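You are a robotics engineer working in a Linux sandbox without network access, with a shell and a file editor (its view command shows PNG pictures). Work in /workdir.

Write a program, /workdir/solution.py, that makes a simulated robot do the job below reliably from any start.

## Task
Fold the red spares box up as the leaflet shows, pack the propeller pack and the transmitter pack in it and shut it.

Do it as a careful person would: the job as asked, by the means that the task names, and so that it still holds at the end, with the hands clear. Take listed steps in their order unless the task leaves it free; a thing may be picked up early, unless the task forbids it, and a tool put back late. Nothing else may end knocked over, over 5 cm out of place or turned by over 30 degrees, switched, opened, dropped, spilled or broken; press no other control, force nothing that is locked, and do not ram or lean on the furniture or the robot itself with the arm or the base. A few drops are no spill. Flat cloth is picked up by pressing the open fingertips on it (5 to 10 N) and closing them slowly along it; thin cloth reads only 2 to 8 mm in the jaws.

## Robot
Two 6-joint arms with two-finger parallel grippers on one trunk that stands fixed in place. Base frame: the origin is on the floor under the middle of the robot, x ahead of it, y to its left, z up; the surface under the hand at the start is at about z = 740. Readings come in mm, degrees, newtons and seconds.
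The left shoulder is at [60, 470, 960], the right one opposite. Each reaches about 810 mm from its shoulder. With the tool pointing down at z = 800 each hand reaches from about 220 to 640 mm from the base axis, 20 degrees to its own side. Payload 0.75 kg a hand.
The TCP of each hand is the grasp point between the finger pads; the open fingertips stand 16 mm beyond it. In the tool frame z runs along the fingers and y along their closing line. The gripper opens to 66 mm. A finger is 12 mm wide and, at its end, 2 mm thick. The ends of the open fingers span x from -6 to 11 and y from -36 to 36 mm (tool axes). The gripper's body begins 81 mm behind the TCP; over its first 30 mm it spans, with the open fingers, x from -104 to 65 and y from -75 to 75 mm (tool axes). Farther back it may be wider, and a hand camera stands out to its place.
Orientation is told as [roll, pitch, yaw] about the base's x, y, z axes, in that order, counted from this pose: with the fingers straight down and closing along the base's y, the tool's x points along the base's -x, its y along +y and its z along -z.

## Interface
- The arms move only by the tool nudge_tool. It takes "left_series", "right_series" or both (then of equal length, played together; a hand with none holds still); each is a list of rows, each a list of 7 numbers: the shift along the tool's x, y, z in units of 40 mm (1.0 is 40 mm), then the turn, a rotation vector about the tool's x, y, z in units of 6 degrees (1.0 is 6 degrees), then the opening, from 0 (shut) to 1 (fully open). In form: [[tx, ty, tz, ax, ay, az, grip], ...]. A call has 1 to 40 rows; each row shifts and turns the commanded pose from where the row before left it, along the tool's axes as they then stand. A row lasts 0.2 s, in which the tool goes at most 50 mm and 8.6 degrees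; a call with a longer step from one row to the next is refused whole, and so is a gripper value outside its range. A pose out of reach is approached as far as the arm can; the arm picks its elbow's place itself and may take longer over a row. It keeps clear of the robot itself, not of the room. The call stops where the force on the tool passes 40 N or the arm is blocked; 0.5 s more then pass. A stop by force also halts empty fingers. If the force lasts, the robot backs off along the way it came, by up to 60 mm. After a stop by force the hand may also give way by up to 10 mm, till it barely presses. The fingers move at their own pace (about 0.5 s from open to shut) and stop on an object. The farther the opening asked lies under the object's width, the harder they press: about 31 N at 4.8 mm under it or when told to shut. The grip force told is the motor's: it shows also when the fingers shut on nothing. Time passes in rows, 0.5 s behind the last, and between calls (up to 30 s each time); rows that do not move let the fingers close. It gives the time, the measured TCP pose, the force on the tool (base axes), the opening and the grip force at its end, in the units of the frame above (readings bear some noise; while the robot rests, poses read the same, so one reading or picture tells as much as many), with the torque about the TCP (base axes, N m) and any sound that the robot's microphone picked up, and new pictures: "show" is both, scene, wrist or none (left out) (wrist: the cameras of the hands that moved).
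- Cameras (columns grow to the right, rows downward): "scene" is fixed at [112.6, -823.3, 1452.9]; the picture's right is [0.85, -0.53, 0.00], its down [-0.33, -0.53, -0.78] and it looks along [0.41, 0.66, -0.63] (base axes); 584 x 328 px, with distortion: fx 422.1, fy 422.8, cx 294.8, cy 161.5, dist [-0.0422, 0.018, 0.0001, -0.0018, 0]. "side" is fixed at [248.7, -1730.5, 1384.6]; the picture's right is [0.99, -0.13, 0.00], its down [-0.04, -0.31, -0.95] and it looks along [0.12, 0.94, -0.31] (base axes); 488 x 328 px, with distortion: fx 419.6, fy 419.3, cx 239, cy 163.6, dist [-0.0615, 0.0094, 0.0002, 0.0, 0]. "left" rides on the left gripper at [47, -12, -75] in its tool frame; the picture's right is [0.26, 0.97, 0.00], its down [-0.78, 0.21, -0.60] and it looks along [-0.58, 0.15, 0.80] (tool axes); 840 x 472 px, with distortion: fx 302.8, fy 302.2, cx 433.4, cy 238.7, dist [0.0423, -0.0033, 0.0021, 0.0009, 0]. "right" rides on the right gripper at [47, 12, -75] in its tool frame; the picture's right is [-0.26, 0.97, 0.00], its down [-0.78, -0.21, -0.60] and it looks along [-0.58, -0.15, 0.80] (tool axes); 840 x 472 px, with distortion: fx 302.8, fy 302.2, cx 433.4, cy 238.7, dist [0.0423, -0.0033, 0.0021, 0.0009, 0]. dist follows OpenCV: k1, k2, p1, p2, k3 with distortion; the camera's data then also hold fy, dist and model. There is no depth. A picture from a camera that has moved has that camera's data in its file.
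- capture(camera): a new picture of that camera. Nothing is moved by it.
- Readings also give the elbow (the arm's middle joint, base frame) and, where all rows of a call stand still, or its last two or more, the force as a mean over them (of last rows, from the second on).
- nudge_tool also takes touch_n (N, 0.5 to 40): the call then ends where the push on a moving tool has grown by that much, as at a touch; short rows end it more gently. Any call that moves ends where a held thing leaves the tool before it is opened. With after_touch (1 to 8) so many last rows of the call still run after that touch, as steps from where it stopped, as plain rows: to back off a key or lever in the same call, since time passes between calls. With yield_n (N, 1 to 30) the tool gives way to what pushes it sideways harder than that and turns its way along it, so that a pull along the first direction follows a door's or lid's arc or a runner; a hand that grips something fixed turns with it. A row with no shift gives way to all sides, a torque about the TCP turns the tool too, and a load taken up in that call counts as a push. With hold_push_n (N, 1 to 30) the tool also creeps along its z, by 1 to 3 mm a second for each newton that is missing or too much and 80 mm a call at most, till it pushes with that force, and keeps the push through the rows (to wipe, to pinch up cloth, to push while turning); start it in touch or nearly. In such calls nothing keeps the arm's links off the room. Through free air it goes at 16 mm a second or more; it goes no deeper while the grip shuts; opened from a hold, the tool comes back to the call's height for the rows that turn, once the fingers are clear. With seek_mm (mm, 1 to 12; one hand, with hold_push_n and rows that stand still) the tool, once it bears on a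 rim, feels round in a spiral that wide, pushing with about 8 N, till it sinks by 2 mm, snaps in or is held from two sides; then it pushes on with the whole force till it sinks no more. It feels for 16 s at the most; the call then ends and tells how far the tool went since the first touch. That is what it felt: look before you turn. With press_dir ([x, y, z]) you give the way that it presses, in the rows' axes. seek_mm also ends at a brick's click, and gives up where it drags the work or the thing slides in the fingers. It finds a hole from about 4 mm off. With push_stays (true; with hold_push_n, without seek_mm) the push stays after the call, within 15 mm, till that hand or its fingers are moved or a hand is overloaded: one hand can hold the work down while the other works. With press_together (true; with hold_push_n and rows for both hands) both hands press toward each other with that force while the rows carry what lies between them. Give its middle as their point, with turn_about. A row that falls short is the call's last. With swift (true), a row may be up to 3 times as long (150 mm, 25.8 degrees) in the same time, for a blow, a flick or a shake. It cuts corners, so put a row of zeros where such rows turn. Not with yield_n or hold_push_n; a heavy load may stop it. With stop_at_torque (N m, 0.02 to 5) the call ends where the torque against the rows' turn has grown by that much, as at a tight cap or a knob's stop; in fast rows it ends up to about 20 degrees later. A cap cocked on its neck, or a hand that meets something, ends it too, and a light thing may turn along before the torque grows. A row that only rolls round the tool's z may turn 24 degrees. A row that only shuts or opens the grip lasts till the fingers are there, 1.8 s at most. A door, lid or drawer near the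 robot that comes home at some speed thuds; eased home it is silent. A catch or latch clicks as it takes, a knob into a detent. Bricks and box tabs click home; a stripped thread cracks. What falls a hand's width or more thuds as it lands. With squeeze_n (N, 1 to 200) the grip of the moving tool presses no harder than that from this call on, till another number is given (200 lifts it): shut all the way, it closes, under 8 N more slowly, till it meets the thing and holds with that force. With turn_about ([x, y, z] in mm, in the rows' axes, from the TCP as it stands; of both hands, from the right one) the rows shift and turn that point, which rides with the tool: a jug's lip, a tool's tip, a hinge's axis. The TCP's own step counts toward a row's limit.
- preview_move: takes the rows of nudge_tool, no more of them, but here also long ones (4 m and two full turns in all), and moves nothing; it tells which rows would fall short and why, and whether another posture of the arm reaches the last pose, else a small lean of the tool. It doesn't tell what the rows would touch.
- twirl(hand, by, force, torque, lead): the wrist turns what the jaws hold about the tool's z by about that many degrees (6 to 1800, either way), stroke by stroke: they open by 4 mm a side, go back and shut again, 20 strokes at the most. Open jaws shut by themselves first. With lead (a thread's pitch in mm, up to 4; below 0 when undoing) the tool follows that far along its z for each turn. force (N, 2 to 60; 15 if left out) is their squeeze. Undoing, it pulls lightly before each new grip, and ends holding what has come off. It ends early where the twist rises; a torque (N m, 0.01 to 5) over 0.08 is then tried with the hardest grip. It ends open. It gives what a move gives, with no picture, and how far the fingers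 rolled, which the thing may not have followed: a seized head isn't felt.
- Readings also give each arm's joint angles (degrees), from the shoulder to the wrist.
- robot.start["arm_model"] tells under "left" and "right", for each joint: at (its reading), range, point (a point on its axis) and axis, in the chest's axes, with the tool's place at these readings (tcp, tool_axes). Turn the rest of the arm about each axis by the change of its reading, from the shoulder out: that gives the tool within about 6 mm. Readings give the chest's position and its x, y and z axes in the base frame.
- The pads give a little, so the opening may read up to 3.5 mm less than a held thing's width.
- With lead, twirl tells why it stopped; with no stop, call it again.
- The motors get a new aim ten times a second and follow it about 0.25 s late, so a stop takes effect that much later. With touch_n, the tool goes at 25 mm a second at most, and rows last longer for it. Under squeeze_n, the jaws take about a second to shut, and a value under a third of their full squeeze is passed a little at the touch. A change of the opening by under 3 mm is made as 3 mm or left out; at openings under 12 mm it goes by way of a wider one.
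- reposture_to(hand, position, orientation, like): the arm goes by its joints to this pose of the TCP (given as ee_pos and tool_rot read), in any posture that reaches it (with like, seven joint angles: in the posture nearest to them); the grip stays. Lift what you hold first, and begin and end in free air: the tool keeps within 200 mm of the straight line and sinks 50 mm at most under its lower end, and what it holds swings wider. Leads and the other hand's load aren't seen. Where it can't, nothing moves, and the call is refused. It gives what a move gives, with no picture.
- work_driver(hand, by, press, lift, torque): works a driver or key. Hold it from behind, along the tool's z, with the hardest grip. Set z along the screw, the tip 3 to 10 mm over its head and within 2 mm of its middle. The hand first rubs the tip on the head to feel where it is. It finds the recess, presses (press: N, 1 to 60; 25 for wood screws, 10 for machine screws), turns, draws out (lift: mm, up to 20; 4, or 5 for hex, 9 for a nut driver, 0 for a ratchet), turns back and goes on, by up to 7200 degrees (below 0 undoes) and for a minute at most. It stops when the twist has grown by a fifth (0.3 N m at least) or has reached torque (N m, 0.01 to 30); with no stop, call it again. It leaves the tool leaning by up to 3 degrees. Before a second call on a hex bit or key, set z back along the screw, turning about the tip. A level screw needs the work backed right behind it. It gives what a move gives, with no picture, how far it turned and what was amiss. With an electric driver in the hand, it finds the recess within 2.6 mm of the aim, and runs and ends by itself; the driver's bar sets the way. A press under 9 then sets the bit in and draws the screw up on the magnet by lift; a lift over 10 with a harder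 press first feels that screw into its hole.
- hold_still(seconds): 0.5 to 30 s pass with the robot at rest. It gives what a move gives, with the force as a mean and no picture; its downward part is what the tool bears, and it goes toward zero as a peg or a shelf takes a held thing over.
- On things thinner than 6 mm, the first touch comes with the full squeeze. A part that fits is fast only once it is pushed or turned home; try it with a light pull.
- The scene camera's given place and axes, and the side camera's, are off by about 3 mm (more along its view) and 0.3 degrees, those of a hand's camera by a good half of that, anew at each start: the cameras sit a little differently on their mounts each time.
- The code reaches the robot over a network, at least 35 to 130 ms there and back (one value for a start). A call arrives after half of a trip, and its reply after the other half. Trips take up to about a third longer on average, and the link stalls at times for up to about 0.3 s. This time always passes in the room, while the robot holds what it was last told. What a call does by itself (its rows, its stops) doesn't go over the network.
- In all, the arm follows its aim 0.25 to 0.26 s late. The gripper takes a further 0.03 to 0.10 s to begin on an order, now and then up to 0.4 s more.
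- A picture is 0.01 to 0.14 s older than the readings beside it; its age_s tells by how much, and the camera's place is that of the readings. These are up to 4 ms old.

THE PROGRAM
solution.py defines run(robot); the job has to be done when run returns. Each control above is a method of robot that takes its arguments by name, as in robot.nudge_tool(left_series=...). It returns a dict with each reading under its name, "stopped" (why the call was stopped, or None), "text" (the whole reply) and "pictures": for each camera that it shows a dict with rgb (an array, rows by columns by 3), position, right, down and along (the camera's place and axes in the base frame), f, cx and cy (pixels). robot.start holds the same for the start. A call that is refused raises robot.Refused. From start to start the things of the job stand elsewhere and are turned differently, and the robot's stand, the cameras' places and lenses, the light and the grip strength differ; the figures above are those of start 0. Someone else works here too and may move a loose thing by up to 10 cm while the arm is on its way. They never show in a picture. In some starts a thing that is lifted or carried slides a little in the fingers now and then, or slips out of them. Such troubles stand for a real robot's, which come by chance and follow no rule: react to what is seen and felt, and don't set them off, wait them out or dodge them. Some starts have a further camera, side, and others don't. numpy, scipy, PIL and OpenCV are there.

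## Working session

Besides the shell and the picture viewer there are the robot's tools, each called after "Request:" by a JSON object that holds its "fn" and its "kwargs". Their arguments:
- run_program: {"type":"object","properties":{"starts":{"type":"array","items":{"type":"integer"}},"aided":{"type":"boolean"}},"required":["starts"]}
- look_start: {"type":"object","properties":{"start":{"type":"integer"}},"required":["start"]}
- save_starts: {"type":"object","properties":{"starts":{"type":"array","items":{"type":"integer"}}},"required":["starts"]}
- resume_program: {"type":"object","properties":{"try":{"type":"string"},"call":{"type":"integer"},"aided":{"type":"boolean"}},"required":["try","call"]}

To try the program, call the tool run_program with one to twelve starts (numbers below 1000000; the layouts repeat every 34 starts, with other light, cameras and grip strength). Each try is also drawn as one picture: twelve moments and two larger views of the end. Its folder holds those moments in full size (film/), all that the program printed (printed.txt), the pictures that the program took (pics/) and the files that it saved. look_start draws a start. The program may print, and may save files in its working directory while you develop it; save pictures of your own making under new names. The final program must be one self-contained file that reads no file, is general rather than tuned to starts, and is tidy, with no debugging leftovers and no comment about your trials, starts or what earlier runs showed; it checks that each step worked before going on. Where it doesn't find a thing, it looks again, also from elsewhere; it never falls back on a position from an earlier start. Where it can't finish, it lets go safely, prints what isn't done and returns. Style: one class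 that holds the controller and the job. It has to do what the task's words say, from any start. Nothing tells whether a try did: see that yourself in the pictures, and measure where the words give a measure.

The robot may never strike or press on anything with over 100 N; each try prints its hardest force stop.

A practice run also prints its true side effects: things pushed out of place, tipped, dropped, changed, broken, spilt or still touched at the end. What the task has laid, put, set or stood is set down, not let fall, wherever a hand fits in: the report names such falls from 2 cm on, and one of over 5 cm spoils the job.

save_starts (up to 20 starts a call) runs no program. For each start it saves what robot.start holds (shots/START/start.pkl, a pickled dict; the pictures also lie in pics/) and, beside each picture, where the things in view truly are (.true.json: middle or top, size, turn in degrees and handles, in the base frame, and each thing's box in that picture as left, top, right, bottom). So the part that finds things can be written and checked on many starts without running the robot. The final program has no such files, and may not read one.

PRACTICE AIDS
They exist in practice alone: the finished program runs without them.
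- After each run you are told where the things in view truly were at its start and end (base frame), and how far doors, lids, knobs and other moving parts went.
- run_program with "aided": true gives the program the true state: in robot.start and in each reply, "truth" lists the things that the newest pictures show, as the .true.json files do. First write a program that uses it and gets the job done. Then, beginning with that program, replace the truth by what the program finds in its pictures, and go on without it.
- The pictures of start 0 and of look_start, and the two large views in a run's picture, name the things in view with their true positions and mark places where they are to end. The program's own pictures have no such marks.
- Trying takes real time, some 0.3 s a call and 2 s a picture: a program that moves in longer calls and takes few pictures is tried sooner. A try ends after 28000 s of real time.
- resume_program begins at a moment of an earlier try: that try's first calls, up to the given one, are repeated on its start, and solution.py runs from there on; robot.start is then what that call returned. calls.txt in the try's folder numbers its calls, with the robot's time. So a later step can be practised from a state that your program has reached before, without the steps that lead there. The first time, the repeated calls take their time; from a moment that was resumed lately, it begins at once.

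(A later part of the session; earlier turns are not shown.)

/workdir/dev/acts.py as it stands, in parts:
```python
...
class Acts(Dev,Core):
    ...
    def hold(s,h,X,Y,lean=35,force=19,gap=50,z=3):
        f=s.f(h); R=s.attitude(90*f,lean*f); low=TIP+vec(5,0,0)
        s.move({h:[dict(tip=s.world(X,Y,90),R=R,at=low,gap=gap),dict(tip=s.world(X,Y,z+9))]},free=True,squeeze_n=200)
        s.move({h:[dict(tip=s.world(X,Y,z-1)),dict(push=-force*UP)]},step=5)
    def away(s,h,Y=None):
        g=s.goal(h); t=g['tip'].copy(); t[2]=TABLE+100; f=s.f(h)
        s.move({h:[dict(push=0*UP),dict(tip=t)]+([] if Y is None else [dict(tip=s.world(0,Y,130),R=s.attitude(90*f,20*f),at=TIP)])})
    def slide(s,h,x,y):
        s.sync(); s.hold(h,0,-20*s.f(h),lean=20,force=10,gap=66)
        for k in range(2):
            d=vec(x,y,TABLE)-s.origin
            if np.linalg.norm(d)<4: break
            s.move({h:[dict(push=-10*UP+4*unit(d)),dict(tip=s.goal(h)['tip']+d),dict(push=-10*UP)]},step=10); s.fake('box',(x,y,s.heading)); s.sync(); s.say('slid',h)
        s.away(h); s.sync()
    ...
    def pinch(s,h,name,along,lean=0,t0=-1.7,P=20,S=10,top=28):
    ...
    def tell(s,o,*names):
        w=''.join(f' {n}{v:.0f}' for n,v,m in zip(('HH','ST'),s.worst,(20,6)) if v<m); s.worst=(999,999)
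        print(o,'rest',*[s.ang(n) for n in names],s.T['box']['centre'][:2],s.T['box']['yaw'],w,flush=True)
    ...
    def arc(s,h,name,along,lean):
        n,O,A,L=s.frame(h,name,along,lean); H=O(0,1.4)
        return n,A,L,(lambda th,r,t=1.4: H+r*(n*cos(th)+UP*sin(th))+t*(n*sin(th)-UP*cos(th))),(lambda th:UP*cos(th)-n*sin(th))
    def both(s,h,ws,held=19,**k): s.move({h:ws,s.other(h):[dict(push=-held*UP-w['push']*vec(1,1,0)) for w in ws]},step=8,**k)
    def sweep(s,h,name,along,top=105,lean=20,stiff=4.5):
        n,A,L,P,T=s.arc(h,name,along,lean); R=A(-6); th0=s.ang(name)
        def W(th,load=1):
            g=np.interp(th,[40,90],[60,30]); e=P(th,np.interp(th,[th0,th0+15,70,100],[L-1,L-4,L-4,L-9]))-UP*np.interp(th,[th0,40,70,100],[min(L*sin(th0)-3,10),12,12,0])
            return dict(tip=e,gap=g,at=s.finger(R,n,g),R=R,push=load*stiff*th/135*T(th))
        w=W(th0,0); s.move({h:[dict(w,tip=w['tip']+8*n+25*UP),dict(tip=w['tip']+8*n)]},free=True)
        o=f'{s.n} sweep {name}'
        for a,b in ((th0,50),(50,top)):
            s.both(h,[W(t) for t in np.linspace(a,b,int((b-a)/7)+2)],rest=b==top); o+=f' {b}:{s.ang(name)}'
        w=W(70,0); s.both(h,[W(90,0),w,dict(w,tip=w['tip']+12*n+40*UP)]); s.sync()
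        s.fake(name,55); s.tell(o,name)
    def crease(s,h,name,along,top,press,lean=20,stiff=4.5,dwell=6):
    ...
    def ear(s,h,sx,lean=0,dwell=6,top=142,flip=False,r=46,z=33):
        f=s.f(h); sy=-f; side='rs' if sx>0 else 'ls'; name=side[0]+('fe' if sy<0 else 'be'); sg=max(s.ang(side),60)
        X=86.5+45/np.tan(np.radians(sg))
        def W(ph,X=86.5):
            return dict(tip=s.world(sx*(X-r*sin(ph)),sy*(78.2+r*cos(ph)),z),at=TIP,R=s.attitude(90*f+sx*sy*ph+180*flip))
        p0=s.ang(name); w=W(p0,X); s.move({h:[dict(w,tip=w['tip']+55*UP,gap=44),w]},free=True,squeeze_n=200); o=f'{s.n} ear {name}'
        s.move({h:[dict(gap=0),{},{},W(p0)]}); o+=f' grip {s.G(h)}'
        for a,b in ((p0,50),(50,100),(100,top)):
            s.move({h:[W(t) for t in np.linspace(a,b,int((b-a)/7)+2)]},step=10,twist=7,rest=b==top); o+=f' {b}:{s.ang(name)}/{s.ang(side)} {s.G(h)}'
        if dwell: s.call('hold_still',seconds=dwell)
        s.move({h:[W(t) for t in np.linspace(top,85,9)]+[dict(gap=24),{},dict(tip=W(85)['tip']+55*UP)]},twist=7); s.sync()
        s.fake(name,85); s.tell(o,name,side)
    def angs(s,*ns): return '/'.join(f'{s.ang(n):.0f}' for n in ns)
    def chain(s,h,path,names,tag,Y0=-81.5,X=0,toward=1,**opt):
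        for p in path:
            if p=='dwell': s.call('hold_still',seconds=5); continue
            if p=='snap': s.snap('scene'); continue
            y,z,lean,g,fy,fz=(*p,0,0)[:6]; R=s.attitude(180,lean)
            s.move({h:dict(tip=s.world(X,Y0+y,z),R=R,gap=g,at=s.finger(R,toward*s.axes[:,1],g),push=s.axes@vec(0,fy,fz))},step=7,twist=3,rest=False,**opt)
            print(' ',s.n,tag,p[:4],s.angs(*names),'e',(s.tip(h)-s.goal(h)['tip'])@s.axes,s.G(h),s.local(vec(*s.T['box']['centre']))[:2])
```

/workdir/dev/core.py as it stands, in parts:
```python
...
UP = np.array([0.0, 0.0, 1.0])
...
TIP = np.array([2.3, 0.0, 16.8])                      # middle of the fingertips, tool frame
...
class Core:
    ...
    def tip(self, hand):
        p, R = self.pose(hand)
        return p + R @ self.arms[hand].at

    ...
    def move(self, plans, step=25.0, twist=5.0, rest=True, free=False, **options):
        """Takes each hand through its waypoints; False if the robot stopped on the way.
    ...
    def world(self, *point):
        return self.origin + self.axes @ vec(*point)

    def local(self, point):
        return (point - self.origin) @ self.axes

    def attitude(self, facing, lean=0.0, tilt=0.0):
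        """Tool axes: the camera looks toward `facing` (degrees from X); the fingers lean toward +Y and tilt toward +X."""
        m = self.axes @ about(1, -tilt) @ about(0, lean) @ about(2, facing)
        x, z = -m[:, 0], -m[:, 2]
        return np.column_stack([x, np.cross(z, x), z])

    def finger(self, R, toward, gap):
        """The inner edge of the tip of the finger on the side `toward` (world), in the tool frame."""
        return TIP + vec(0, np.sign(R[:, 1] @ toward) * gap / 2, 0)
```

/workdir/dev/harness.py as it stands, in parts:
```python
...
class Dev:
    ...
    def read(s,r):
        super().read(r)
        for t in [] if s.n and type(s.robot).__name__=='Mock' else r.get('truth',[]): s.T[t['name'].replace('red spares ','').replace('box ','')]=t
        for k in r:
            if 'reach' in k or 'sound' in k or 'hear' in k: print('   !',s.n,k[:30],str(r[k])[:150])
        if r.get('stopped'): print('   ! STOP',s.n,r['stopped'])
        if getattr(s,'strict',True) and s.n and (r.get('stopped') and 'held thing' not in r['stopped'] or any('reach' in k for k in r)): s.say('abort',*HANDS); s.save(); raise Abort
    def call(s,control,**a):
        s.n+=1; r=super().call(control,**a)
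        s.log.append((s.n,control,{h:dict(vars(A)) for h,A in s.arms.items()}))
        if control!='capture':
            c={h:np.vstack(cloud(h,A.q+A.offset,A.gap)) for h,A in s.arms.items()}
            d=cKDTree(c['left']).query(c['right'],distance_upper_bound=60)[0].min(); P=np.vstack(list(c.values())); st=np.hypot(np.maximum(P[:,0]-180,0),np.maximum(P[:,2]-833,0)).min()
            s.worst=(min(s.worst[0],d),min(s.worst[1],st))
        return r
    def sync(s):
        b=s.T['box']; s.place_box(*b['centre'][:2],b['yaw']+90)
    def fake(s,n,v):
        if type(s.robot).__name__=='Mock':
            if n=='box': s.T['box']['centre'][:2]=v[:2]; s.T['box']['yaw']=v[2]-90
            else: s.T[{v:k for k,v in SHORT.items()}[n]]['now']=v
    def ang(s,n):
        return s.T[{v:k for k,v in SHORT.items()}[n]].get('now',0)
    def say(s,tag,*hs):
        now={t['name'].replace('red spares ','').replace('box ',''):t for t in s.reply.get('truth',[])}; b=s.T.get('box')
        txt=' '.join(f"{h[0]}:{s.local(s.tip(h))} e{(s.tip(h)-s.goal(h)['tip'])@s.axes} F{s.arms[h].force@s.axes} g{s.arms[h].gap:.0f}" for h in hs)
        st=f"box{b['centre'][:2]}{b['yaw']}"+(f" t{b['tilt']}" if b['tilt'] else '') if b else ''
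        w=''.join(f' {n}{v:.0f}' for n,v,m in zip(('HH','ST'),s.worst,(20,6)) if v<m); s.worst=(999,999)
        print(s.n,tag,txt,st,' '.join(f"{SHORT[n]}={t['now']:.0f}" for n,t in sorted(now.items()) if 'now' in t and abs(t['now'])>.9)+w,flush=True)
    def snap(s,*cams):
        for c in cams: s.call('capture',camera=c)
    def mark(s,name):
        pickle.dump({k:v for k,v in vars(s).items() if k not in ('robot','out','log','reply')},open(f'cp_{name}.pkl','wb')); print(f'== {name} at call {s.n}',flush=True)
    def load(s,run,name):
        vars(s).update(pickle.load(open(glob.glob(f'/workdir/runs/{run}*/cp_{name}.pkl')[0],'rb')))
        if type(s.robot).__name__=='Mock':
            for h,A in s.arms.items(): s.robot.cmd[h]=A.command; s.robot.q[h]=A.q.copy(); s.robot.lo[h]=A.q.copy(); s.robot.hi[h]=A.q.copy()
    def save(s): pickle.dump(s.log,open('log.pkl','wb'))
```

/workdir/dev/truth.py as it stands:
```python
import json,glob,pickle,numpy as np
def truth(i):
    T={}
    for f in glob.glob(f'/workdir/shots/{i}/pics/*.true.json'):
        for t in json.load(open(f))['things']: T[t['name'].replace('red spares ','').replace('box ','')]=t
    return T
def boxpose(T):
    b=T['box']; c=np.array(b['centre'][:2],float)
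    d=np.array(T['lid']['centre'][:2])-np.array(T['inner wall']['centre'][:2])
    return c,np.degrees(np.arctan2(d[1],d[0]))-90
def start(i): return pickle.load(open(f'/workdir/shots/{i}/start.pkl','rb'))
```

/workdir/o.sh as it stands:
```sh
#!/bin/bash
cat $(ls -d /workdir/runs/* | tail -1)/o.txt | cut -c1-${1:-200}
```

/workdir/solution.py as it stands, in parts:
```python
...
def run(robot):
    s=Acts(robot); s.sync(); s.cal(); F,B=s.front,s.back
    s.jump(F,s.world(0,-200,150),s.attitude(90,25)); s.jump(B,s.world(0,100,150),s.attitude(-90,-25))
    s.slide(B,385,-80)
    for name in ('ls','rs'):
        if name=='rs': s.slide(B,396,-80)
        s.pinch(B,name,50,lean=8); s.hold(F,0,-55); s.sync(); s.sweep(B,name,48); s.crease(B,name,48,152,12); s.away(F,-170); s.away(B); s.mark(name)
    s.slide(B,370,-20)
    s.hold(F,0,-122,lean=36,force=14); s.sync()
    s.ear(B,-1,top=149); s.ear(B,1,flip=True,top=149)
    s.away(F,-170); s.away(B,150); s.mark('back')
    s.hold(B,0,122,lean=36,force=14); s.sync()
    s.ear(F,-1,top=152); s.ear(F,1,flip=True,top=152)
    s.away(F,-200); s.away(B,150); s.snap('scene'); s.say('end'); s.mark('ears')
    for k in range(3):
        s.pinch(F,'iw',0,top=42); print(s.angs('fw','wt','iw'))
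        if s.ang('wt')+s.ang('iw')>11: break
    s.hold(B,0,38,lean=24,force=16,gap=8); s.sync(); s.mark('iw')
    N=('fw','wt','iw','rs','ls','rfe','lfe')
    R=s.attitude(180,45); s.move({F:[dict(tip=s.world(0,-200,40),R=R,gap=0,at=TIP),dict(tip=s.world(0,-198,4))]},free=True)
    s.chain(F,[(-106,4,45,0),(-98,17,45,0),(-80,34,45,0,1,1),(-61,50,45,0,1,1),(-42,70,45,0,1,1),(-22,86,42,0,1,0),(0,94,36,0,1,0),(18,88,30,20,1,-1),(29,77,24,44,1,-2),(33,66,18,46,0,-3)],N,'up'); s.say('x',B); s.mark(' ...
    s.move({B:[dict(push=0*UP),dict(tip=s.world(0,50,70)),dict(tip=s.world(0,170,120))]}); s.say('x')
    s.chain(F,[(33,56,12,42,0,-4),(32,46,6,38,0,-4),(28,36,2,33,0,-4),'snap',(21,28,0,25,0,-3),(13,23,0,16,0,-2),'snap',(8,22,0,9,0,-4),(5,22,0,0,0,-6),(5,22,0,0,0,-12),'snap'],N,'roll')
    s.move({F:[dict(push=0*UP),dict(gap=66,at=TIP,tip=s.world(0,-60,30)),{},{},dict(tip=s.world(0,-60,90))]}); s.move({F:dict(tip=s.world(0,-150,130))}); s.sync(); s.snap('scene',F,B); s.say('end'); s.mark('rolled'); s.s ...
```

Request:
{"fn": "run_program", "kwargs": {"starts": [17], "aided": true}}

```text
start 17: the program ran to its end; ended at 263 s after 83 calls; force stops 0; side effects: kit box back is still touched; picture: runs/037_start17/film.png
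truly, at the start (base frame, mm): red spares box middle [361.0, -15.0, 741.0], turned 180.0 degrees; propeller pack middle [392.0, 272.0, 749.0], turned -150.0 degrees; red spares box inside top [361.0, -17.0, 743.0], turned 180.0 degrees; transmitter pack middle [654.0, 157.0, 749.0], turned 97.0 degrees; red spares box right side middle [249.0, -15.0, 741.0], turned to 0.0 degrees (shut 90.0, open 0.0); red spares box right back ear middle [249.0, -122.0, 741.0], turned to 0.0 degrees (shut 90.0, open 0.0); red spares box back wall middle [361.0, -122.0, 741.0], turned to -0.0 degrees (shut 90.0, open 0.0); red spares box right front ear middle [249.0, 93.0, 741.0], turned to -0.0 degrees (shut 90.0, open 0.0); red spares box front wall middle [361.0, 92.0, 741.0], turned to -0.0 degrees (shut 90.0, open 0.0); red spares box right lid wing middle [259.0, -227.0, 741.0], turned to 0.0 degrees (shut 90.0, open 0.0); red spares box lid middle [361.0, -224.0, 741.0], turned to 0.0 degrees (shut 90.0, open 0.0); red spares box wall top middle [361.0, 121.0, 741.0], turned to -0.0 degrees (shut 90.0, open 0.0); red spares box left side middle [473.0, -15.0, 741.0], turned to 0.0 degrees (shut 90.0, open 0.0); red spares box left back ear middle [473.0, -122.0, 741.0], turned to 0.0 degrees (shut 90.0, open 0.0); red spares box inner wall middle [361.0, 150.0, 741.0], turned to -0.0 degrees (shut 90.0, open 0.0); red spares box left front ear middle [473.0, 92.0, 741.0], turned to -0.0 degrees (shut 90.0, open 0.0)
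truly, at the end (base frame, mm): red spares box middle [369.0, -17.0, 741.0], turned -178.0 degrees; propeller pack middle [392.0, 272.0, 749.0], turned -150.0 degrees; red spares box inside top [370.0, -19.0, 743.0], turned -178.0 degrees; transmitter pack middle [654.0, 157.0, 749.0], turned 97.0 degrees; red spares box back wall middle [373.0, -124.0, 741.0], turned to -0.0 degrees (shut 90.0, open 0.0); red spares box right back ear middle [314.0, -99.0, 767.0], turned to 87.3 degrees (shut 90.0, open 0.0); red spares box right front ear middle [265.0, 83.0, 767.0], turned to -29.5 degrees (shut 90.0, open 0.0); red spares box lid middle [376.0, -226.0, 742.0], turned to 0.3 degrees (shut 90.0, open 0.0); red spares box left back ear middle [478.0, -120.0, 758.0], turned to 0.1 degrees (shut 90.0, open 0.0); red spares box left lid wing middle [478.0, -226.0, 742.0], turned to 0.0 degrees (shut 90.0, open 0.0); red spares box right lid wing middle [275.0, -233.0, 742.0], turned to 0.1 degrees (shut 90.0, open 0.0); red spares box right side middle [283.0, -20.0, 767.0], turned to 89.1 degrees (shut 90.0, open 0.0); red spares box front wall middle [366.0, 90.0, 742.0], turned to -0.0 degrees (shut 90.0, open 0.0); red spares box wall top middle [365.0, 119.0, 742.0], turned to 0.7 degrees (shut 90.0, open 0.0); red spares box inner wall middle [364.0, 147.0, 742.0], turned to -0.0 degrees (shut 90.0, open 0.0); red spares box left side middle [475.0, -14.0, 759.0], turned to 41.5 degrees (shut 90.0, open 0.0)
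truly, parts that move: red spares box right side turns from 90 (shut) to 0 (open) degrees: 0 at the start, 0 to 153.8 on the way, 89.1 at the end; red spares box right back ear turns from 90 (shut) to 0 (open) degrees: 0 at the start, -55.5 to 148.8 on the way, 87.3 at the end; red spares box back wall turns from 90 (shut) to 0 (open) degrees: -0 at the start, -0.9 to 0.2 on the way, -0 at the end; red spares box right front ear turns from 90 (shut) to 0 (open) degrees: -0 at the start, -55.5 to -0 on the way, -29.5 at the end; red spares box front wall turns from 90 (shut) to 0 (open) degrees: -0 at the start, -0.1 to 0.6 on the way, -0 at the end; red spares box right lid wing turns from 90 (shut) to 0 (open) degrees: 0 at the start, 0 to 0.1 on the way, 0.1 at the end; red spares box lid turns from 90 (shut) to 0 (open) degrees: 0 at the start, -0.2 to 0.4 on the way, 0.3 at the end; red spares box wall top turns from 90 (shut) to 0 (open) degrees: -0 at the start, -0 to 0.7 on the way, 0.7 at the end
```

```bash
cd /workdir && ./o.sh 170 | grep -v "slid\|  up \|top [rl].*e=\| ear \| up ("
```

```text
11 pinch ls z-1.7 grip 65.5/8.1 0.1 | 51.5/0.1 12.4 rest 12.4 [374.0, -80.0] 179.0 
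16 sweep ls 50:44.5 105:105.5 rest 53.2 [373.0, -80.0] 178.0 
20 crease ls 40.7 e[ 12.7   6.4 -14.8] 40.7 rest 40.7 [372.0, -80.0] 178.0 
== ls at call 25
33 pinch rs z-1.2 grip 59.2/9.1 0.0 | 54.0/7.5 33.5 rest 12.3 [400.0, -80.0] 176.0 
38 sweep rs 50:34.3 105:96.2 rest 48.3 [404.0, -79.0] 178.0 
42 crease rs 145.3 +10.2:147.4 +8.7:149.1 +7.4:153.1 e[-1.7  3.3 -1.1] 153.8 rest 91.2 [406.0, -78.0] 179.0 
== rs at call 50
== back at call 73
   ! 83 left hand out of reach, approa row 25 (row 25: joint 6 at its end (1 is at the shoulder); short by 7.0 mm and 5.0 degrees)
83 abort l:[ 102.1 -117.8   86.5] e[-7.7  0.4 53.5] F[-4.3  8.9 -3.6] g45 r:[ -1.1 124.4   2.7] e[-0.2  0.4  0.7] F[-0.8 -1.9 10.8] g50 box[369.0, -17.0]-178.0 ls=42 rbe=
```

```bash
cd /workdir && python3 - <<'E'
t=open('dev/acts.py').read()
a=t.index('    def sweep'); b=t.index('    def ear')
t=t[:a]+'''    def sweep(s,h,name,along,top,press=None,lean=20,stiff=4.5,dwell=6,back=75):
        n,A,L,P,T=s.arc(h,name,along,lean); R=A(-6); th0=s.ang(name); ramp=lambda v,a,b:float(np.clip((v-a)/(b-a),0,1))
        def W(th,load=1):
            g=60-30*ramp(th,40,90); e=P(th,L-1-3*ramp(th,th0,th0+15)-6*ramp(th,70,100))-12*UP*(1-ramp(th,70,100)); e[2]=max(e[2],TABLE+3)
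            F=stiff*ramp(th,th0-10,135)+((press-stiff)*ramp(th,135,top) if press else 0)
            return dict(tip=e,gap=g,at=s.finger(R,n,g),R=R,push=load*F*T(th+np.interp(th,[120,150,180],[0,15,0])))
        w=W(th0,0); out=9+14*ramp(th0,20,60); s.move({h:[dict(w,tip=w['tip']+out*n+30*UP),dict(tip=w['tip']+out*n)]},free=True)
        o=f'{s.n} sweep {name}'
        s.both(h,[W(t) for t in np.linspace(th0,top,int((top-th0)/7)+2)]); o+=f' {top}:{s.ang(name)}'
        if press:
            w=W(top)
            for k in range(3):
                high=(s.tip(h)-w['tip'])[2]
                if high<1.5: break
                w['push']=w['push']-.6*min(high,5)*UP; s.both(h,[w]); o+=f' +{high:.1f}:{s.ang(name)}'
            s.call('hold_still',seconds=dwell); o+=f' e{(s.tip(h)-w["tip"])@s.axes} {s.ang(name)}'
        w=W(back,0); s.both(h,[W(t,.4*(t>130)) for t in np.linspace(top,back,8)[1:]]+[dict(w,tip=w['tip']+8*n+45*UP)]); s.sync()
        s.fake(name,top*.55); s.tell(o,name)
'''+t[b:]
t=t.replace("p0=s.ang(name); w=W(p0,X)","p0=-15; w=W(p0,X)").replace("tip=w['tip']+55*UP,gap=44","tip=w['tip']+55*UP,gap=60")
open('dev/acts.py','w').write(t)
t=open('solution.py').read()
t=t.replace("s.sweep(B,name,48); s.crease(B,name,48,152,12)","s.sweep(B,name,48,105,back=60); s.sweep(B,name,48,152,12,back=88)")
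open('solution.py','w').write(t)
E
python3 dev/mock.py 17 2>&1 | tail -4; grep 'HH[0-9]*\|ST[0-9]*' /tmp/mock/o.txt | cut -c1-150
```

```text
ok left [  24.    9.   43.  -26.   28. -118.] [ 63.  67. 123.  87. 101. 164.]
ok right [  30.   11.   59.  -33.   10. -128.] [ 62.  54. 127.  79.  80. 161.]
```

Request:
{"fn": "run_program", "kwargs": {"starts": [17], "aided": true}}

```text
start 17: the program ran to its end; ended at 353 s after 126 calls; force stops 0; side effects: none; picture: runs/038_start17/film.png
truly, at the start (base frame, mm): red spares box middle [361.0, -15.0, 741.0], turned 180.0 degrees; propeller pack middle [392.0, 272.0, 749.0], turned -150.0 degrees; red spares box inside top [361.0, -17.0, 743.0], turned 180.0 degrees; transmitter pack middle [654.0, 157.0, 749.0], turned 97.0 degrees; red spares box right side middle [249.0, -15.0, 741.0], turned to 0.0 degrees (shut 90.0, open 0.0); red spares box right back ear middle [249.0, -122.0, 741.0], turned to 0.0 degrees (shut 90.0, open 0.0); red spares box back wall middle [361.0, -122.0, 741.0], turned to -0.0 degrees (shut 90.0, open 0.0); red spares box right front ear middle [249.0, 93.0, 741.0], turned to -0.0 degrees (shut 90.0, open 0.0); red spares box front wall middle [361.0, 92.0, 741.0], turned to -0.0 degrees (shut 90.0, open 0.0); red spares box right lid wing middle [259.0, -227.0, 741.0], turned to 0.0 degrees (shut 90.0, open 0.0); red spares box lid middle [361.0, -224.0, 741.0], turned to 0.0 degrees (shut 90.0, open 0.0); red spares box wall top middle [361.0, 121.0, 741.0], turned to -0.0 degrees (shut 90.0, open 0.0); red spares box left side middle [473.0, -15.0, 741.0], turned to 0.0 degrees (shut 90.0, open 0.0); red spares box left back ear middle [473.0,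 -122.0, 741.0], turned to 0.0 degrees (shut 90.0, open 0.0); red spares box inner wall middle [361.0, 150.0, 741.0], turned to -0.0 degrees (shut 90.0, open 0.0); red spares box left front ear middle [473.0, 92.0, 741.0], turned to -0.0 degrees (shut 90.0, open 0.0)
truly, at the end (base frame, mm): red spares box middle [373.0, -44.0, 742.0], turned -178.0 degrees; propeller pack middle [396.0, 262.0, 749.0], turned -148.0 degrees; red spares box inside top [373.0, -46.0, 743.0], turned -178.0 degrees; transmitter pack middle [654.0, 157.0, 749.0], turned 97.0 degrees; red spares box inner wall middle [370.0, 50.0, 804.0], turned to 35.8 degrees (shut 90.0, open 0.0); red spares box wall top middle [370.0, 70.0, 784.0], turned to 53.3 degrees (shut 90.0, open 0.0); red spares box right back ear middle [317.0, -125.0, 769.0], turned to 87.3 degrees (shut 90.0, open 0.0); red spares box back wall middle [377.0, -151.0, 741.0], turned to -0.0 degrees (shut 90.0, open 0.0); red spares box left back ear middle [434.0, -122.0, 767.0], turned to 87.0 degrees (shut 90.0, open 0.0); red spares box lid middle [380.0, -253.0, 741.0], turned to 0.0 degrees (shut 90.0, open 0.0); red spares box front wall middle [370.0, 54.0, 761.0], turned to 50.1 degrees (shut 90.0, open 0.0); red spares box left front ear middle [428.0, 37.0, 767.0], turned to 88.9 degrees (shut 90.0, open 0.0); red spares box right front ear middle [312.0, 33.0, 769.0], turned to 88.9 degrees (shut 90.0, open 0.0); red spares box right lid wing middle [279.0, -260.0, 742.0], turned to 0.1 degrees (shut 90.0, open 0.0); red spares box left lid wing middle [482.0, -253.0, 742.0], turned to 0.0 degrees (shut 90.0, open 0.0); red spares box right side middle [286.0, -47.0, 767.0], turned to 86.9 degrees (shut 90.0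, open 0.0)
truly, parts that move: red spares box right side turns from 90 (shut) to 0 (open) degrees: 0 at the start, 0 to 146.8 on the way, 86.9 at the end; red spares box right back ear turns from 90 (shut) to 0 (open) degrees: 0 at the start, -27.9 to 149.1 on the way, 87.3 at the end; red spares box back wall turns from 90 (shut) to 0 (open) degrees: -0 at the start, -1 to 0.3 on the way, -0 at the end; red spares box right front ear turns from 90 (shut) to 0 (open) degrees: -0 at the start, -27.9 to 151.8 on the way, 88.9 at the end; red spares box front wall turns from 90 (shut) to 0 (open) degrees: -0 at the start, -0.2 to 90.5 on the way, 50.1 at the end; red spares box right lid wing turns from 90 (shut) to 0 (open) degrees: 0 at the start, 0 to 0.1 on the way, 0.1 at the end; red spares box lid turns from 90 (shut) to 0 (open) degrees: 0 at the start, -0.2 to 1.4 on the way, 0 at the end; red spares box wall top turns from 90 (shut) to 0 (open) degrees: -0 at the start, -0 to 97.2 on the way, 53.3 at the end
```

```bash
cd /workdir && ./o.sh 170 | grep -v "slid\|  up \|top [rl].*e=\| up ("
```

```text
11 pinch ls z-1.5 grip 64.0/8.4 0.1 | 54.0/0.0 11.8 rest 11.8 [371.0, -80.0] 179.0 
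16 sweep ls 105:103.7 rest 52.0 [370.0, -81.0] 178.0 
19 sweep ls 152:145.3 +4.6:148.4 +2.7:153.4 e[ 3.1  2.6 -1.2] 155.1 rest 91.7 [369.0, -81.0] 178.0  HH19
== ls at call 26
35 pinch rs z-1.2 grip 58.5/9.6 0.1 | 54.0/5.0 33.1 rest 11.7 [399.0, -80.0] 176.0 
40 sweep rs 105:94.2 rest 46.9 [403.0, -79.0] 178.0 
43 sweep rs 152:146.7 e[ 3.6 -0.8  1.3] 146.8 rest 86.3 [403.0, -78.0] 179.0  HH18
== rs at call 48
56 ear lbe grip 1.8/33.3 50:49.2/90.4 1.8/33.0 100:99.4/89.8 1.8/32.9 149:148.6/89.1 1.8/32.8 rest 87.5 89.8 [368.0, -17.0] -179.0  HH10
63 ear rbe grip 1.8/32.7 50:50.1/89.4 1.8/32.5 100:99.7/89.4 1.8/33.3 149:148.9/90.0 1.8/32.6 rest 87.8 86.6 [368.0, -17.0] -179.0 
== back at call 71
74 ear lfe grip 1.8/33.0 50:49.4/89.8 1.8/33.2 100:98.6/90.2 1.8/32.8 152:150.4/89.0 2.0/33.0 rest 88.1 90.0 [368.0, -16.0] -179.0 
81 ear rfe grip 1.8/33.4 50:49.3/90.4 1.8/32.8 100:99.0/90.2 1.8/32.7 152:151.7/89.9 1.8/33.2 rest 87.2 86.9 [368.0, -17.0] -179.0 
90 end  box[368.0, -17.0]-179.0 lbe=87 lfe=88 rbe=88 rfe=87
== ears at call 90
94 pinch iw z1.2 grip 61.8/8.8 -0.0 | 51.2/7.5 22.0 rest 5.2 [372.0, -22.0] -178.0 
-0/8/5
== iw at call 98
109 x r:[-0.2 39.4  1.6] e[ 0.8  2.4 -0.4] F[-3.7 -4.6 11. ] g8 box[372.0, -26.0]-178.0 fw=88 iw=22 lbe=87 lfe=90 ls=90 rbe=88 rfe=90 rs=87 wt=50
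== fw at call 109
110 x  box[372.0, -26.0]-178.0 fw=87 iw=22 lbe=87 lfe=89 ls=90 rbe=88 rfe=90 rs=87 wt=53
  111 roll (33, 56, 12, 42) 81/78/22/87/90/90/89 e [-1.1 -1.7  0.1] 42.0/0.3 [-0.9  3. ]
  112 roll (32, 46, 6, 38) 80/87/24/90/90/89/89 e [-1.  -1.4  3.6] 38.8/0.1 [-0.9  3. ]
  113 roll (28, 36, 2, 33) 84/79/44/91/90/91/89 e [-1.3  1.3  7.5] 33.5/2.5 [-0.9  3. ]
   ! STOP 115 stopped in row 2 (left hand): the held thing left the tool; the commanded pose is now the measured one
  115 roll (21, 28, 0, 25) 88/96/50/90/90/90/90 e [0. 0. 0.] 25.8/0.3 [0.1 2. ]
  116 roll (13, 23, 0, 16) 89/97/62/90/90/90/90 e [-1.5  5.1  8.2] 17.5/7.5 [-0.9  3. ]
  118 roll (8, 22, 0, 9) 89/94/66/90/90/90/90 e [-2.2  4.2  9.8] 16.5/30.5 [-2.   1.1]
  119 roll (5, 22, 0, 0) 89/94/67/90/90/90/90 e [-2.2  2.6  9.8] 16.2/30.7 [-2.   0.1]
  120 roll (5, 22, 0, 0) 89/94/67/90/90/90/90 e [-2.2  2.5  9.1] 16.2/31.5 [-2.   1.1]
126 end  box[373.0, -44.0]-178.0 fw=50 iw=36 lbe=87 lfe=89 rbe=87 rfe=89 rs=87 wt=53
== rolled at call 126
```

```bash
cd /workdir && cat > solution.py <<'E'
import sys; sys.path.insert(0,'/workdir/dev')
from acts import *
@guarded
def run(robot):
    s=Acts(robot); s.load('038','fw'); F,B=s.front,s.back
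    N=('fw','wt','iw','rs','ls','rfe','lfe')
    s.move({B:[dict(push=0*UP),dict(tip=s.world(0,50,70)),dict(tip=s.world(0,170,120))]}); s.sync()
    s.chain(F,[(35,56,12,44,0,-4),(36,46,6,41,0,-4),(35,34,0,39,0,-4),(31,23,-3,35,0,-4),(26,21,-4,30,0,-2),(20,21,-4,23,0,0),(14,22,-4,17,0,0),(9,22,-4,11,0,0),'snap',(5,22,-3,0,0,0),(5,22,-2,0,0,0),(5,22,-2,0,0,-8),(5,22,-2,0,0,-16),'snap'],N,'roll')
    s.move({F:[dict(push=0*UP),dict(gap=66,at=TIP,tip=s.world(0,-60,22)),{},{},dict(tip=s.world(0,-60,90))]}); s.move({F:dict(tip=s.world(0,-150,130))}); s.sync(); s.snap('scene',F,B); s.say('end'); s.mark('rolled'); s.save()
E
```

```text
(no output)
```

Request:
{"fn": "resume_program", "kwargs": {"try": "runs/038_start17", "call": 109, "aided": true}}

```text
start 17: the program ran to its end; ended at 358 s after 20 calls; force stops 0; side effects: none; picture: runs/039_start17/film.png
truly, at the start (base frame, mm): red spares box middle [361.0, -15.0, 741.0], turned 180.0 degrees; propeller pack middle [392.0, 272.0, 749.0], turned -150.0 degrees; red spares box inside top [361.0, -17.0, 743.0], turned 180.0 degrees; transmitter pack middle [654.0, 157.0, 749.0], turned 97.0 degrees; red spares box right side middle [249.0, -15.0, 741.0], turned to 0.0 degrees (shut 90.0, open 0.0); red spares box right back ear middle [249.0, -122.0, 741.0], turned to 0.0 degrees (shut 90.0, open 0.0); red spares box back wall middle [361.0, -122.0, 741.0], turned to -0.0 degrees (shut 90.0, open 0.0); red spares box right front ear middle [249.0, 93.0, 741.0], turned to -0.0 degrees (shut 90.0, open 0.0); red spares box front wall middle [361.0, 92.0, 741.0], turned to -0.0 degrees (shut 90.0, open 0.0); red spares box right lid wing middle [259.0, -227.0, 741.0], turned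 to 0.0 degrees (shut 90.0, open 0.0); red spares box lid middle [361.0, -224.0, 741.0], turned to 0.0 degrees (shut 90.0, open 0.0); red spares box wall top middle [361.0, 121.0, 741.0], turned to -0.0 degrees (shut 90.0, open 0.0); red spares box left side middle [473.0, -15.0, 741.0], turned to 0.0 degrees (shut 90.0, open 0.0); red spares box left back ear middle [473.0, -122.0, 741.0], turned to 0.0 degrees (shut 90.0, open 0.0); red spares box inner wall middle [361.0, 150.0, 741.0], turned to -0.0 degrees (shut 90.0, open 0.0); red spares box left front ear middle [473.0, 92.0, 741.0], turned to -0.0 degrees (shut 90.0, open 0.0)
truly, at the end (base frame, mm): red spares box middle [371.0, -26.0, 741.0], turned -178.0 degrees; propeller pack middle [396.0, 262.0, 749.0], turned -148.0 degrees; red spares box inside top [371.0, -27.0, 743.0], turned -178.0 degrees; transmitter pack middle [654.0, 157.0, 749.0], turned 97.0 degrees; red spares box wall top middle [369.0, 53.0, 794.0], turned to 69.7 degrees (shut 90.0, open 0.0); red spares box front wall middle [369.0, 56.0, 767.0], turned to 89.8 degrees (shut 90.0, open 0.0); red spares box inner wall middle [369.0, 49.0, 770.0], turned to 108.7 degrees (shut 90.0, open 0.0); red spares box lid middle [378.0, -235.0, 742.0], turned to -0.0 degrees (shut 90.0, open 0.0); red spares box left front ear middle [426.0, 54.0, 767.0], turned to 89.6 degrees (shut 90.0, open 0.0); red spares box back wall middle [375.0, -133.0, 742.0], turned to 0.0 degrees (shut 90.0, open 0.0); red spares box right front ear middle [311.0, 51.0, 768.0], turned to 89.6 degrees (shut 90.0, open 0.0); red spares box right back ear middle [315.0, -107.0, 768.0], turned to 87.1 degrees (shut 90.0, open 0.0); red spares box left back ear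 middle [432.0, -104.0, 767.0], turned to 86.7 degrees (shut 90.0, open 0.0); red spares box right lid wing middle [276.0, -241.0, 742.0], turned to 0.1 degrees (shut 90.0, open 0.0); red spares box left lid wing middle [480.0, -235.0, 742.0], turned to 0.1 degrees (shut 90.0, open 0.0); red spares box lid flap middle [381.0, -332.0, 742.0], turned to 0.0 degrees (shut 90.0, open 0.0)
truly, parts that move: red spares box right side turns from 90 (shut) to 0 (open) degrees: 0 at the start, 0 to 146.8 on the way, 88.4 at the end; red spares box right back ear turns from 90 (shut) to 0 (open) degrees: 0 at the start, -27.9 to 149.1 on the way, 87.1 at the end; red spares box back wall turns from 90 (shut) to 0 (open) degrees: -0 at the start, -1 to 1.6 on the way, 0 at the end; red spares box right front ear turns from 90 (shut) to 0 (open) degrees: -0 at the start, -27.9 to 151.8 on the way, 89.6 at the end; red spares box front wall turns from 90 (shut) to 0 (open) degrees: -0 at the start, -0.2 to 90.5 on the way, 89.8 at the end; red spares box right lid wing turns from 90 (shut) to 0 (open) degrees: 0 at the start, 0 to 0.1 on the way, 0.1 at the end; red spares box lid turns from 90 (shut) to 0 (open) degrees: 0 at the start, -0.2 to 1.4 on the way, -0 at the end; red spares box wall top turns from 90 (shut) to 0 (open) degrees: -0 at the start, -0 to 97.4 on the way, 69.7 at the end
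```

```bash
cd /workdir && ./o.sh 170
```

```text
  111 roll (35, 56, 12, 44) 87/74/22/87/90/90/89 e [-0.  -1.3 -0.4] 44.5/0.2 [0. 0.]
  112 roll (36, 46, 6, 41) 88/90/22/89/90/91/90 e [-0.2 -2.6 -1.1] 41.8/0.5 [0. 0.]
  113 roll (35, 34, 0, 39) 88/97/28/90/90/90/90 e [-1.  -0.9  1.8] 38.5/0.0 [0. 0.]
  114 roll (31, 23, -3, 35) 89/97/44/90/90/90/90 e [-0.  -0.4  0.4] 34.8/1.1 [-0.1 -2. ]
  115 roll (26, 21, -4, 30) 89/97/54/90/90/90/90 e [0.3 0.3 0.7] 28.5/1.8 [ 1. -0.]
  116 roll (20, 21, -4, 23) 89/97/63/90/90/90/90 e [-0.5  1.   1. ] 22.0/5.0 [0. 1.]
  117 roll (14, 22, -4, 17) 89/89/74/90/90/90/90 e [-1.2  2.1  3.2] 19.2/10.4 [-1.  0.]
  118 roll (9, 22, -4, 11) 90/76/92/89/90/90/90 e [-1.3  3.8  5.5] 15.2/18.8 [-1.  0.]
  120 roll (5, 22, -3, 0) 90/71/110/88/90/90/90 e [-1.8  1.7  4.5] 8.5/19.0 [-0.9  3. ]
  121 roll (5, 22, -2, 0) 90/71/109/88/90/90/90 e [-1.4  1.3  2.2] 8.5/19.7 [-0.9  3. ]
  122 roll (5, 22, -2, 0) 90/71/109/88/90/90/90 e [-0.9  0.5  2. ] 8.5/19.6 [-0.9  2. ]
  123 roll (5, 22, -2, 0) 90/71/109/88/90/90/90 e [-0.3 -0.5  2. ] 8.5/19.7 [0. 1.]
129 end  box[371.0, -26.0]-178.0 fw=90 iw=109 lbe=87 lfe=90 rbe=87 rfe=90 wt=70
== rolled at call 129
```

```bash
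cd /workdir && python3 - <<'E'
t=open('dev/acts.py').read()
t=t.replace("dwell=6,back=75):\n        n,A,L,P,T=s.arc(h,name,along,lean); R=A(-6)","dwell=6,back=75,tilt=-6):\n        n,A,L,P,T=s.arc(h,name,along,lean); R=A(tilt)")
open('dev/acts.py','w').write(t)
t=open('dev/harness.py').read()
t=t.replace("""            if 'reach' in k or 'sound' in k or 'hear' in k: print""","""            if 'reach' in k or s.n and k not in s.robot.start and k not in ('truth',) and 'mean' not in k: print""")
open('dev/harness.py','w').write(t)
E
cat > solution.py <<'E'
import sys; sys.path.insert(0,'/workdir/dev')
from acts import *
@guarded
def run(robot):
    s=Acts(robot); s.load('039','rolled'); F,B=s.front,s.back
    N=('fw','wt','iw','rs','ls','rfe','lfe')
    R=s.attitude(90,15); s.move({F:[dict(tip=s.world(0,-76,90),R=R,gap=40,at=TIP),dict(tip=s.world(0,-76,60))]},free=True)
    for f in (6,12,20):
        s.move({F:[dict(tip=s.world(0,-76,54)),dict(push=-f*UP)]},step=4); print(f,s.angs(*N),s.local(s.tip(F)))
    s.away(F,-170); print(s.angs(*N))
    s.slide(B,380,50); s.mark('A')
    for name in ('lw','rw'):
        s.pinch(B,name,228,lean=8); s.hold(F,0,158,force=16); s.sync(); s.sweep(B,name,235,105,back=60,stiff=5); s.sweep(B,name,235,160,6,back=90,stiff=5); s.away(F,-60); s.away(B); s.mark(name)
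    s.pinch(B,'fl',0); s.hold(F,0,158,force=16); s.sync(); s.sweep(B,'fl',0,105,back=60,stiff=5,tilt=-20); s.sweep(B,'fl',0,174,7,back=100,stiff=5,tilt=-25); s.away(F,-60); s.away(B)
    s.sync(); s.snap('scene'); s.say('end'); s.mark('flap'); s.save()
E
python3 dev/mock.py 17 2>&1 | tail -4; grep 'HH[0-9]*\|ST[0-9]*' /tmp/mock/o.txt | cut -c1-150
```

```text
  File "/workdir/dev/mock.py", line 20, in nudge_tool
    w=np.array(w); assert np.linalg.norm(w[:3])*40<=50 and np.linalg.norm(w[3:6])*6<=8.6 and 0<=w[6]<=1,w
                          ^^^^^^^^^^^^^^^^^^^^^^^^^^^^^^^^^^^^^^^^^^^^^^^^^^^^^^^^^^^^^^^^^^^^^^^^^^^^^
AssertionError: [-0.6 -0.1 -1.1  0.2 -0.3 -0.1  1. ]
```

Request:
{"fn": "resume_program", "kwargs": {"try": "runs/039_start17", "call": 129, "aided": true}}

```text
start 17: the program crashed; ended at 384 s after 10 calls; force stops 0; side effects: kit box is still touched; picture: runs/040_start17/film.png
truly, at the start (base frame, mm): red spares box middle [361.0, -15.0, 741.0], turned 180.0 degrees; propeller pack middle [392.0, 272.0, 749.0], turned -150.0 degrees; red spares box inside top [361.0, -17.0, 743.0], turned 180.0 degrees; transmitter pack middle [654.0, 157.0, 749.0], turned 97.0 degrees; red spares box right side middle [249.0, -15.0, 741.0], turned to 0.0 degrees (shut 90.0, open 0.0); red spares box right back ear middle [249.0, -122.0, 741.0], turned to 0.0 degrees (shut 90.0, open 0.0); red spares box back wall middle [361.0, -122.0, 741.0], turned to -0.0 degrees (shut 90.0, open 0.0); red spares box right front ear middle [249.0, 93.0, 741.0], turned to -0.0 degrees (shut 90.0, open 0.0); red spares box front wall middle [361.0, 92.0, 741.0], turned to -0.0 degrees (shut 90.0, open 0.0); red spares box right lid wing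 middle [259.0, -227.0, 741.0], turned to 0.0 degrees (shut 90.0, open 0.0); red spares box lid middle [361.0, -224.0, 741.0], turned to 0.0 degrees (shut 90.0, open 0.0); red spares box wall top middle [361.0, 121.0, 741.0], turned to -0.0 degrees (shut 90.0, open 0.0); red spares box left side middle [473.0, -15.0, 741.0], turned to 0.0 degrees (shut 90.0, open 0.0); red spares box left back ear middle [473.0, -122.0, 741.0], turned to 0.0 degrees (shut 90.0, open 0.0); red spares box inner wall middle [361.0, 150.0, 741.0], turned to -0.0 degrees (shut 90.0, open 0.0); red spares box left front ear middle [473.0, 92.0, 741.0], turned to -0.0 degrees (shut 90.0, open 0.0)
truly, at the end (base frame, mm): red spares box middle [382.0, 50.0, 741.0], turned -179.0 degrees; propeller pack middle [396.0, 262.0, 749.0], turned -148.0 degrees; red spares box inside top [382.0, 48.0, 743.0], turned -179.0 degrees; transmitter pack middle [654.0, 157.0, 749.0], turned 97.0 degrees; red spares box right back ear middle [325.0, -31.0, 768.0], turned to 87.1 degrees (shut 90.0, open 0.0); red spares box right side middle [295.0, 47.0, 767.0], turned to 88.3 degrees (shut 90.0, open 0.0); red spares box left back ear middle [442.0, -29.0, 767.0], turned to 86.7 degrees (shut 90.0, open 0.0); red spares box left side middle [468.0, 52.0, 767.0], turned to 90.0 degrees (shut 90.0, open 0.0); red spares box inner wall middle [380.0, 124.0, 770.0], turned to 108.2 degrees (shut 90.0, open 0.0); red spares box back wall middle [385.0, -58.0, 741.0], turned to 0.1 degrees (shut 90.0, open 0.0); red spares box wall top middle [380.0, 128.0, 794.0], turned to 69.7 degrees (shut 90.0, open 0.0); red spares box front wall middle [380.0, 131.0, 767.0], turned to 89.8 degrees (shut 90.0, open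 0.0); red spares box right front ear middle [322.0, 127.0, 768.0], turned to 89.6 degrees (shut 90.0, open 0.0); red spares box left front ear middle [437.0, 129.0, 767.0], turned to 89.6 degrees (shut 90.0, open 0.0); red spares box lid middle [387.0, -160.0, 742.0], turned to -0.1 degrees (shut 90.0, open 0.0); red spares box right lid wing middle [286.0, -165.0, 742.0], turned to 0.1 degrees (shut 90.0, open 0.0)
truly, parts that move: red spares box right side turns from 90 (shut) to 0 (open) degrees: 0 at the start, 0 to 90 on the way, 88.3 at the end; red spares box right back ear turns from 90 (shut) to 0 (open) degrees: 0 at the start, 0 to 87.5 on the way, 87.1 at the end; red spares box back wall turns from 90 (shut) to 0 (open) degrees: -0 at the start, -0.8 to 1.6 on the way, 0.1 at the end; red spares box right front ear turns from 90 (shut) to 0 (open) degrees: -0 at the start, -0 to 90.6 on the way, 89.6 at the end; red spares box front wall turns from 90 (shut) to 0 (open) degrees: -0 at the start, -0 to 90.2 on the way, 89.8 at the end; red spares box right lid wing turns from 90 (shut) to 0 (open) degrees: 0 at the start, 0 to 0.1 on the way, 0.1 at the end; red spares box lid turns from 90 (shut) to 0 (open) degrees: 0 at the start, -0.1 to 0.2 on the way, -0.1 at the end; red spares box wall top turns from 90 (shut) to 0 (open) degrees: -0 at the start, -0 to 97.4 on the way, 69.7 at the end
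Traceback (most recent call last):
  File "/workdir/dev/harness.py", line 28, in run
    try: f(robot)
         ~^^^^^^^
  File "solution.py", line 11, in run
    s.slide(B,380,50); s.mark('A')
    ~~~~~~~^^^^^^^^^^
  File "/workdir/dev/acts.py", line 22, in slide
    s.away(h); s.sync()
    ~~~~~~^^^
  File "/workdir/dev/acts.py", line 15, in away
    s.move({h:[dict(push=0*UP),dict(tip=t)]+([] if Y is None else [dict(tip=s.world(0,Y,130),R=s.attitude(90*f,20*f),at=TIP)])})
    ~~~~~~^^^^^^^^^^^^^^^^^^^^^^^^^^^^^^^^^^^^^^^^^^^^^^^^^^^^^^^^^^^^^^^^^^^^^^^^^^^^^^^^^^^^^^^^^^^^^^^^^^^^^^^^^^^^^^^^^^^^^^
  File "/workdir/dev/core.py", line 173, in move
    if self.call('nudge_tool', **{h + '_series': rows[h][k:k + 40] for h in plans}, **options)['stopped']:
       ~~~~~~~~~^^^^^^^^^^^^^^^^^^^^^^^^^^^^^^^^^^^^^^^^^^^^^^^^^^^^^^^^^^^^^^^^^^^^^^^^^^^^^^
  File "/workdir/dev/harness.py", line 43, in call
    s.n+=1; r=super().call(control,**a)
              ~~~~~~~~~~~~^^^^^^^^^^^^^
  File "/workdir/dev/core.py", line 94, in call
    self.read(getattr(self.robot, control)(**arguments))
              ~~~~~~~~~~~~~~~~~~~~~~~~~~~~^^^^^^^^^^^^^
Refused: row 4 steps farther than a row can; nothing moved
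```

```bash
cd /workdir && ./o.sh 170
```

```text
   ! 130 left joints allow a turn about [120.0, -220.0]
   ! 131 left joints allow a turn about [120.0, -220.0]
6 90/70/108/88/90/90/90 [ -0.7 -75.9  57.4]
   ! 132 left joints allow a turn about [120.0, -220.0]
12 90/70/108/88/90/90/90 [ -0.8 -76.   57.4]
   ! 133 left joints allow a turn about [120.0, -220.0]
20 90/70/108/88/90/90/90 [ -1.  -76.5  57.2]
   ! 134 left joints allow a turn about [110.0, -230.0]
90/70/108/88/90/90/90
   ! 135 right joints allow a turn abou [230.0, -110.0]
   ! 136 right joints allow a turn abou [230.0, -110.0]
   ! 137 right joints allow a turn abou [220.0, -120.0]
137 slid r:[ 0.5 17.1  1.3] e[-1.   5.1 -0.7] F[4.2 6.2 7.5] g66 box[382.0, 42.0]-179.0 fw=90 iw=108 lbe=87 ls=90 rbe=87 rfe=90 rs=88 wt=70
   ! 138 right joints allow a turn abou [220.0, -120.0]
138 slid r:[ 1.1 17.5  1.2] e[-2.5  5.6 -0.8] F[-3.1 -0.3  8. ] g66 box[382.0, 50.0]-179.0 fw=90 iw=108 lbe=87 ls=90 rbe=87 rfe=90 rs=88 wt=70
```

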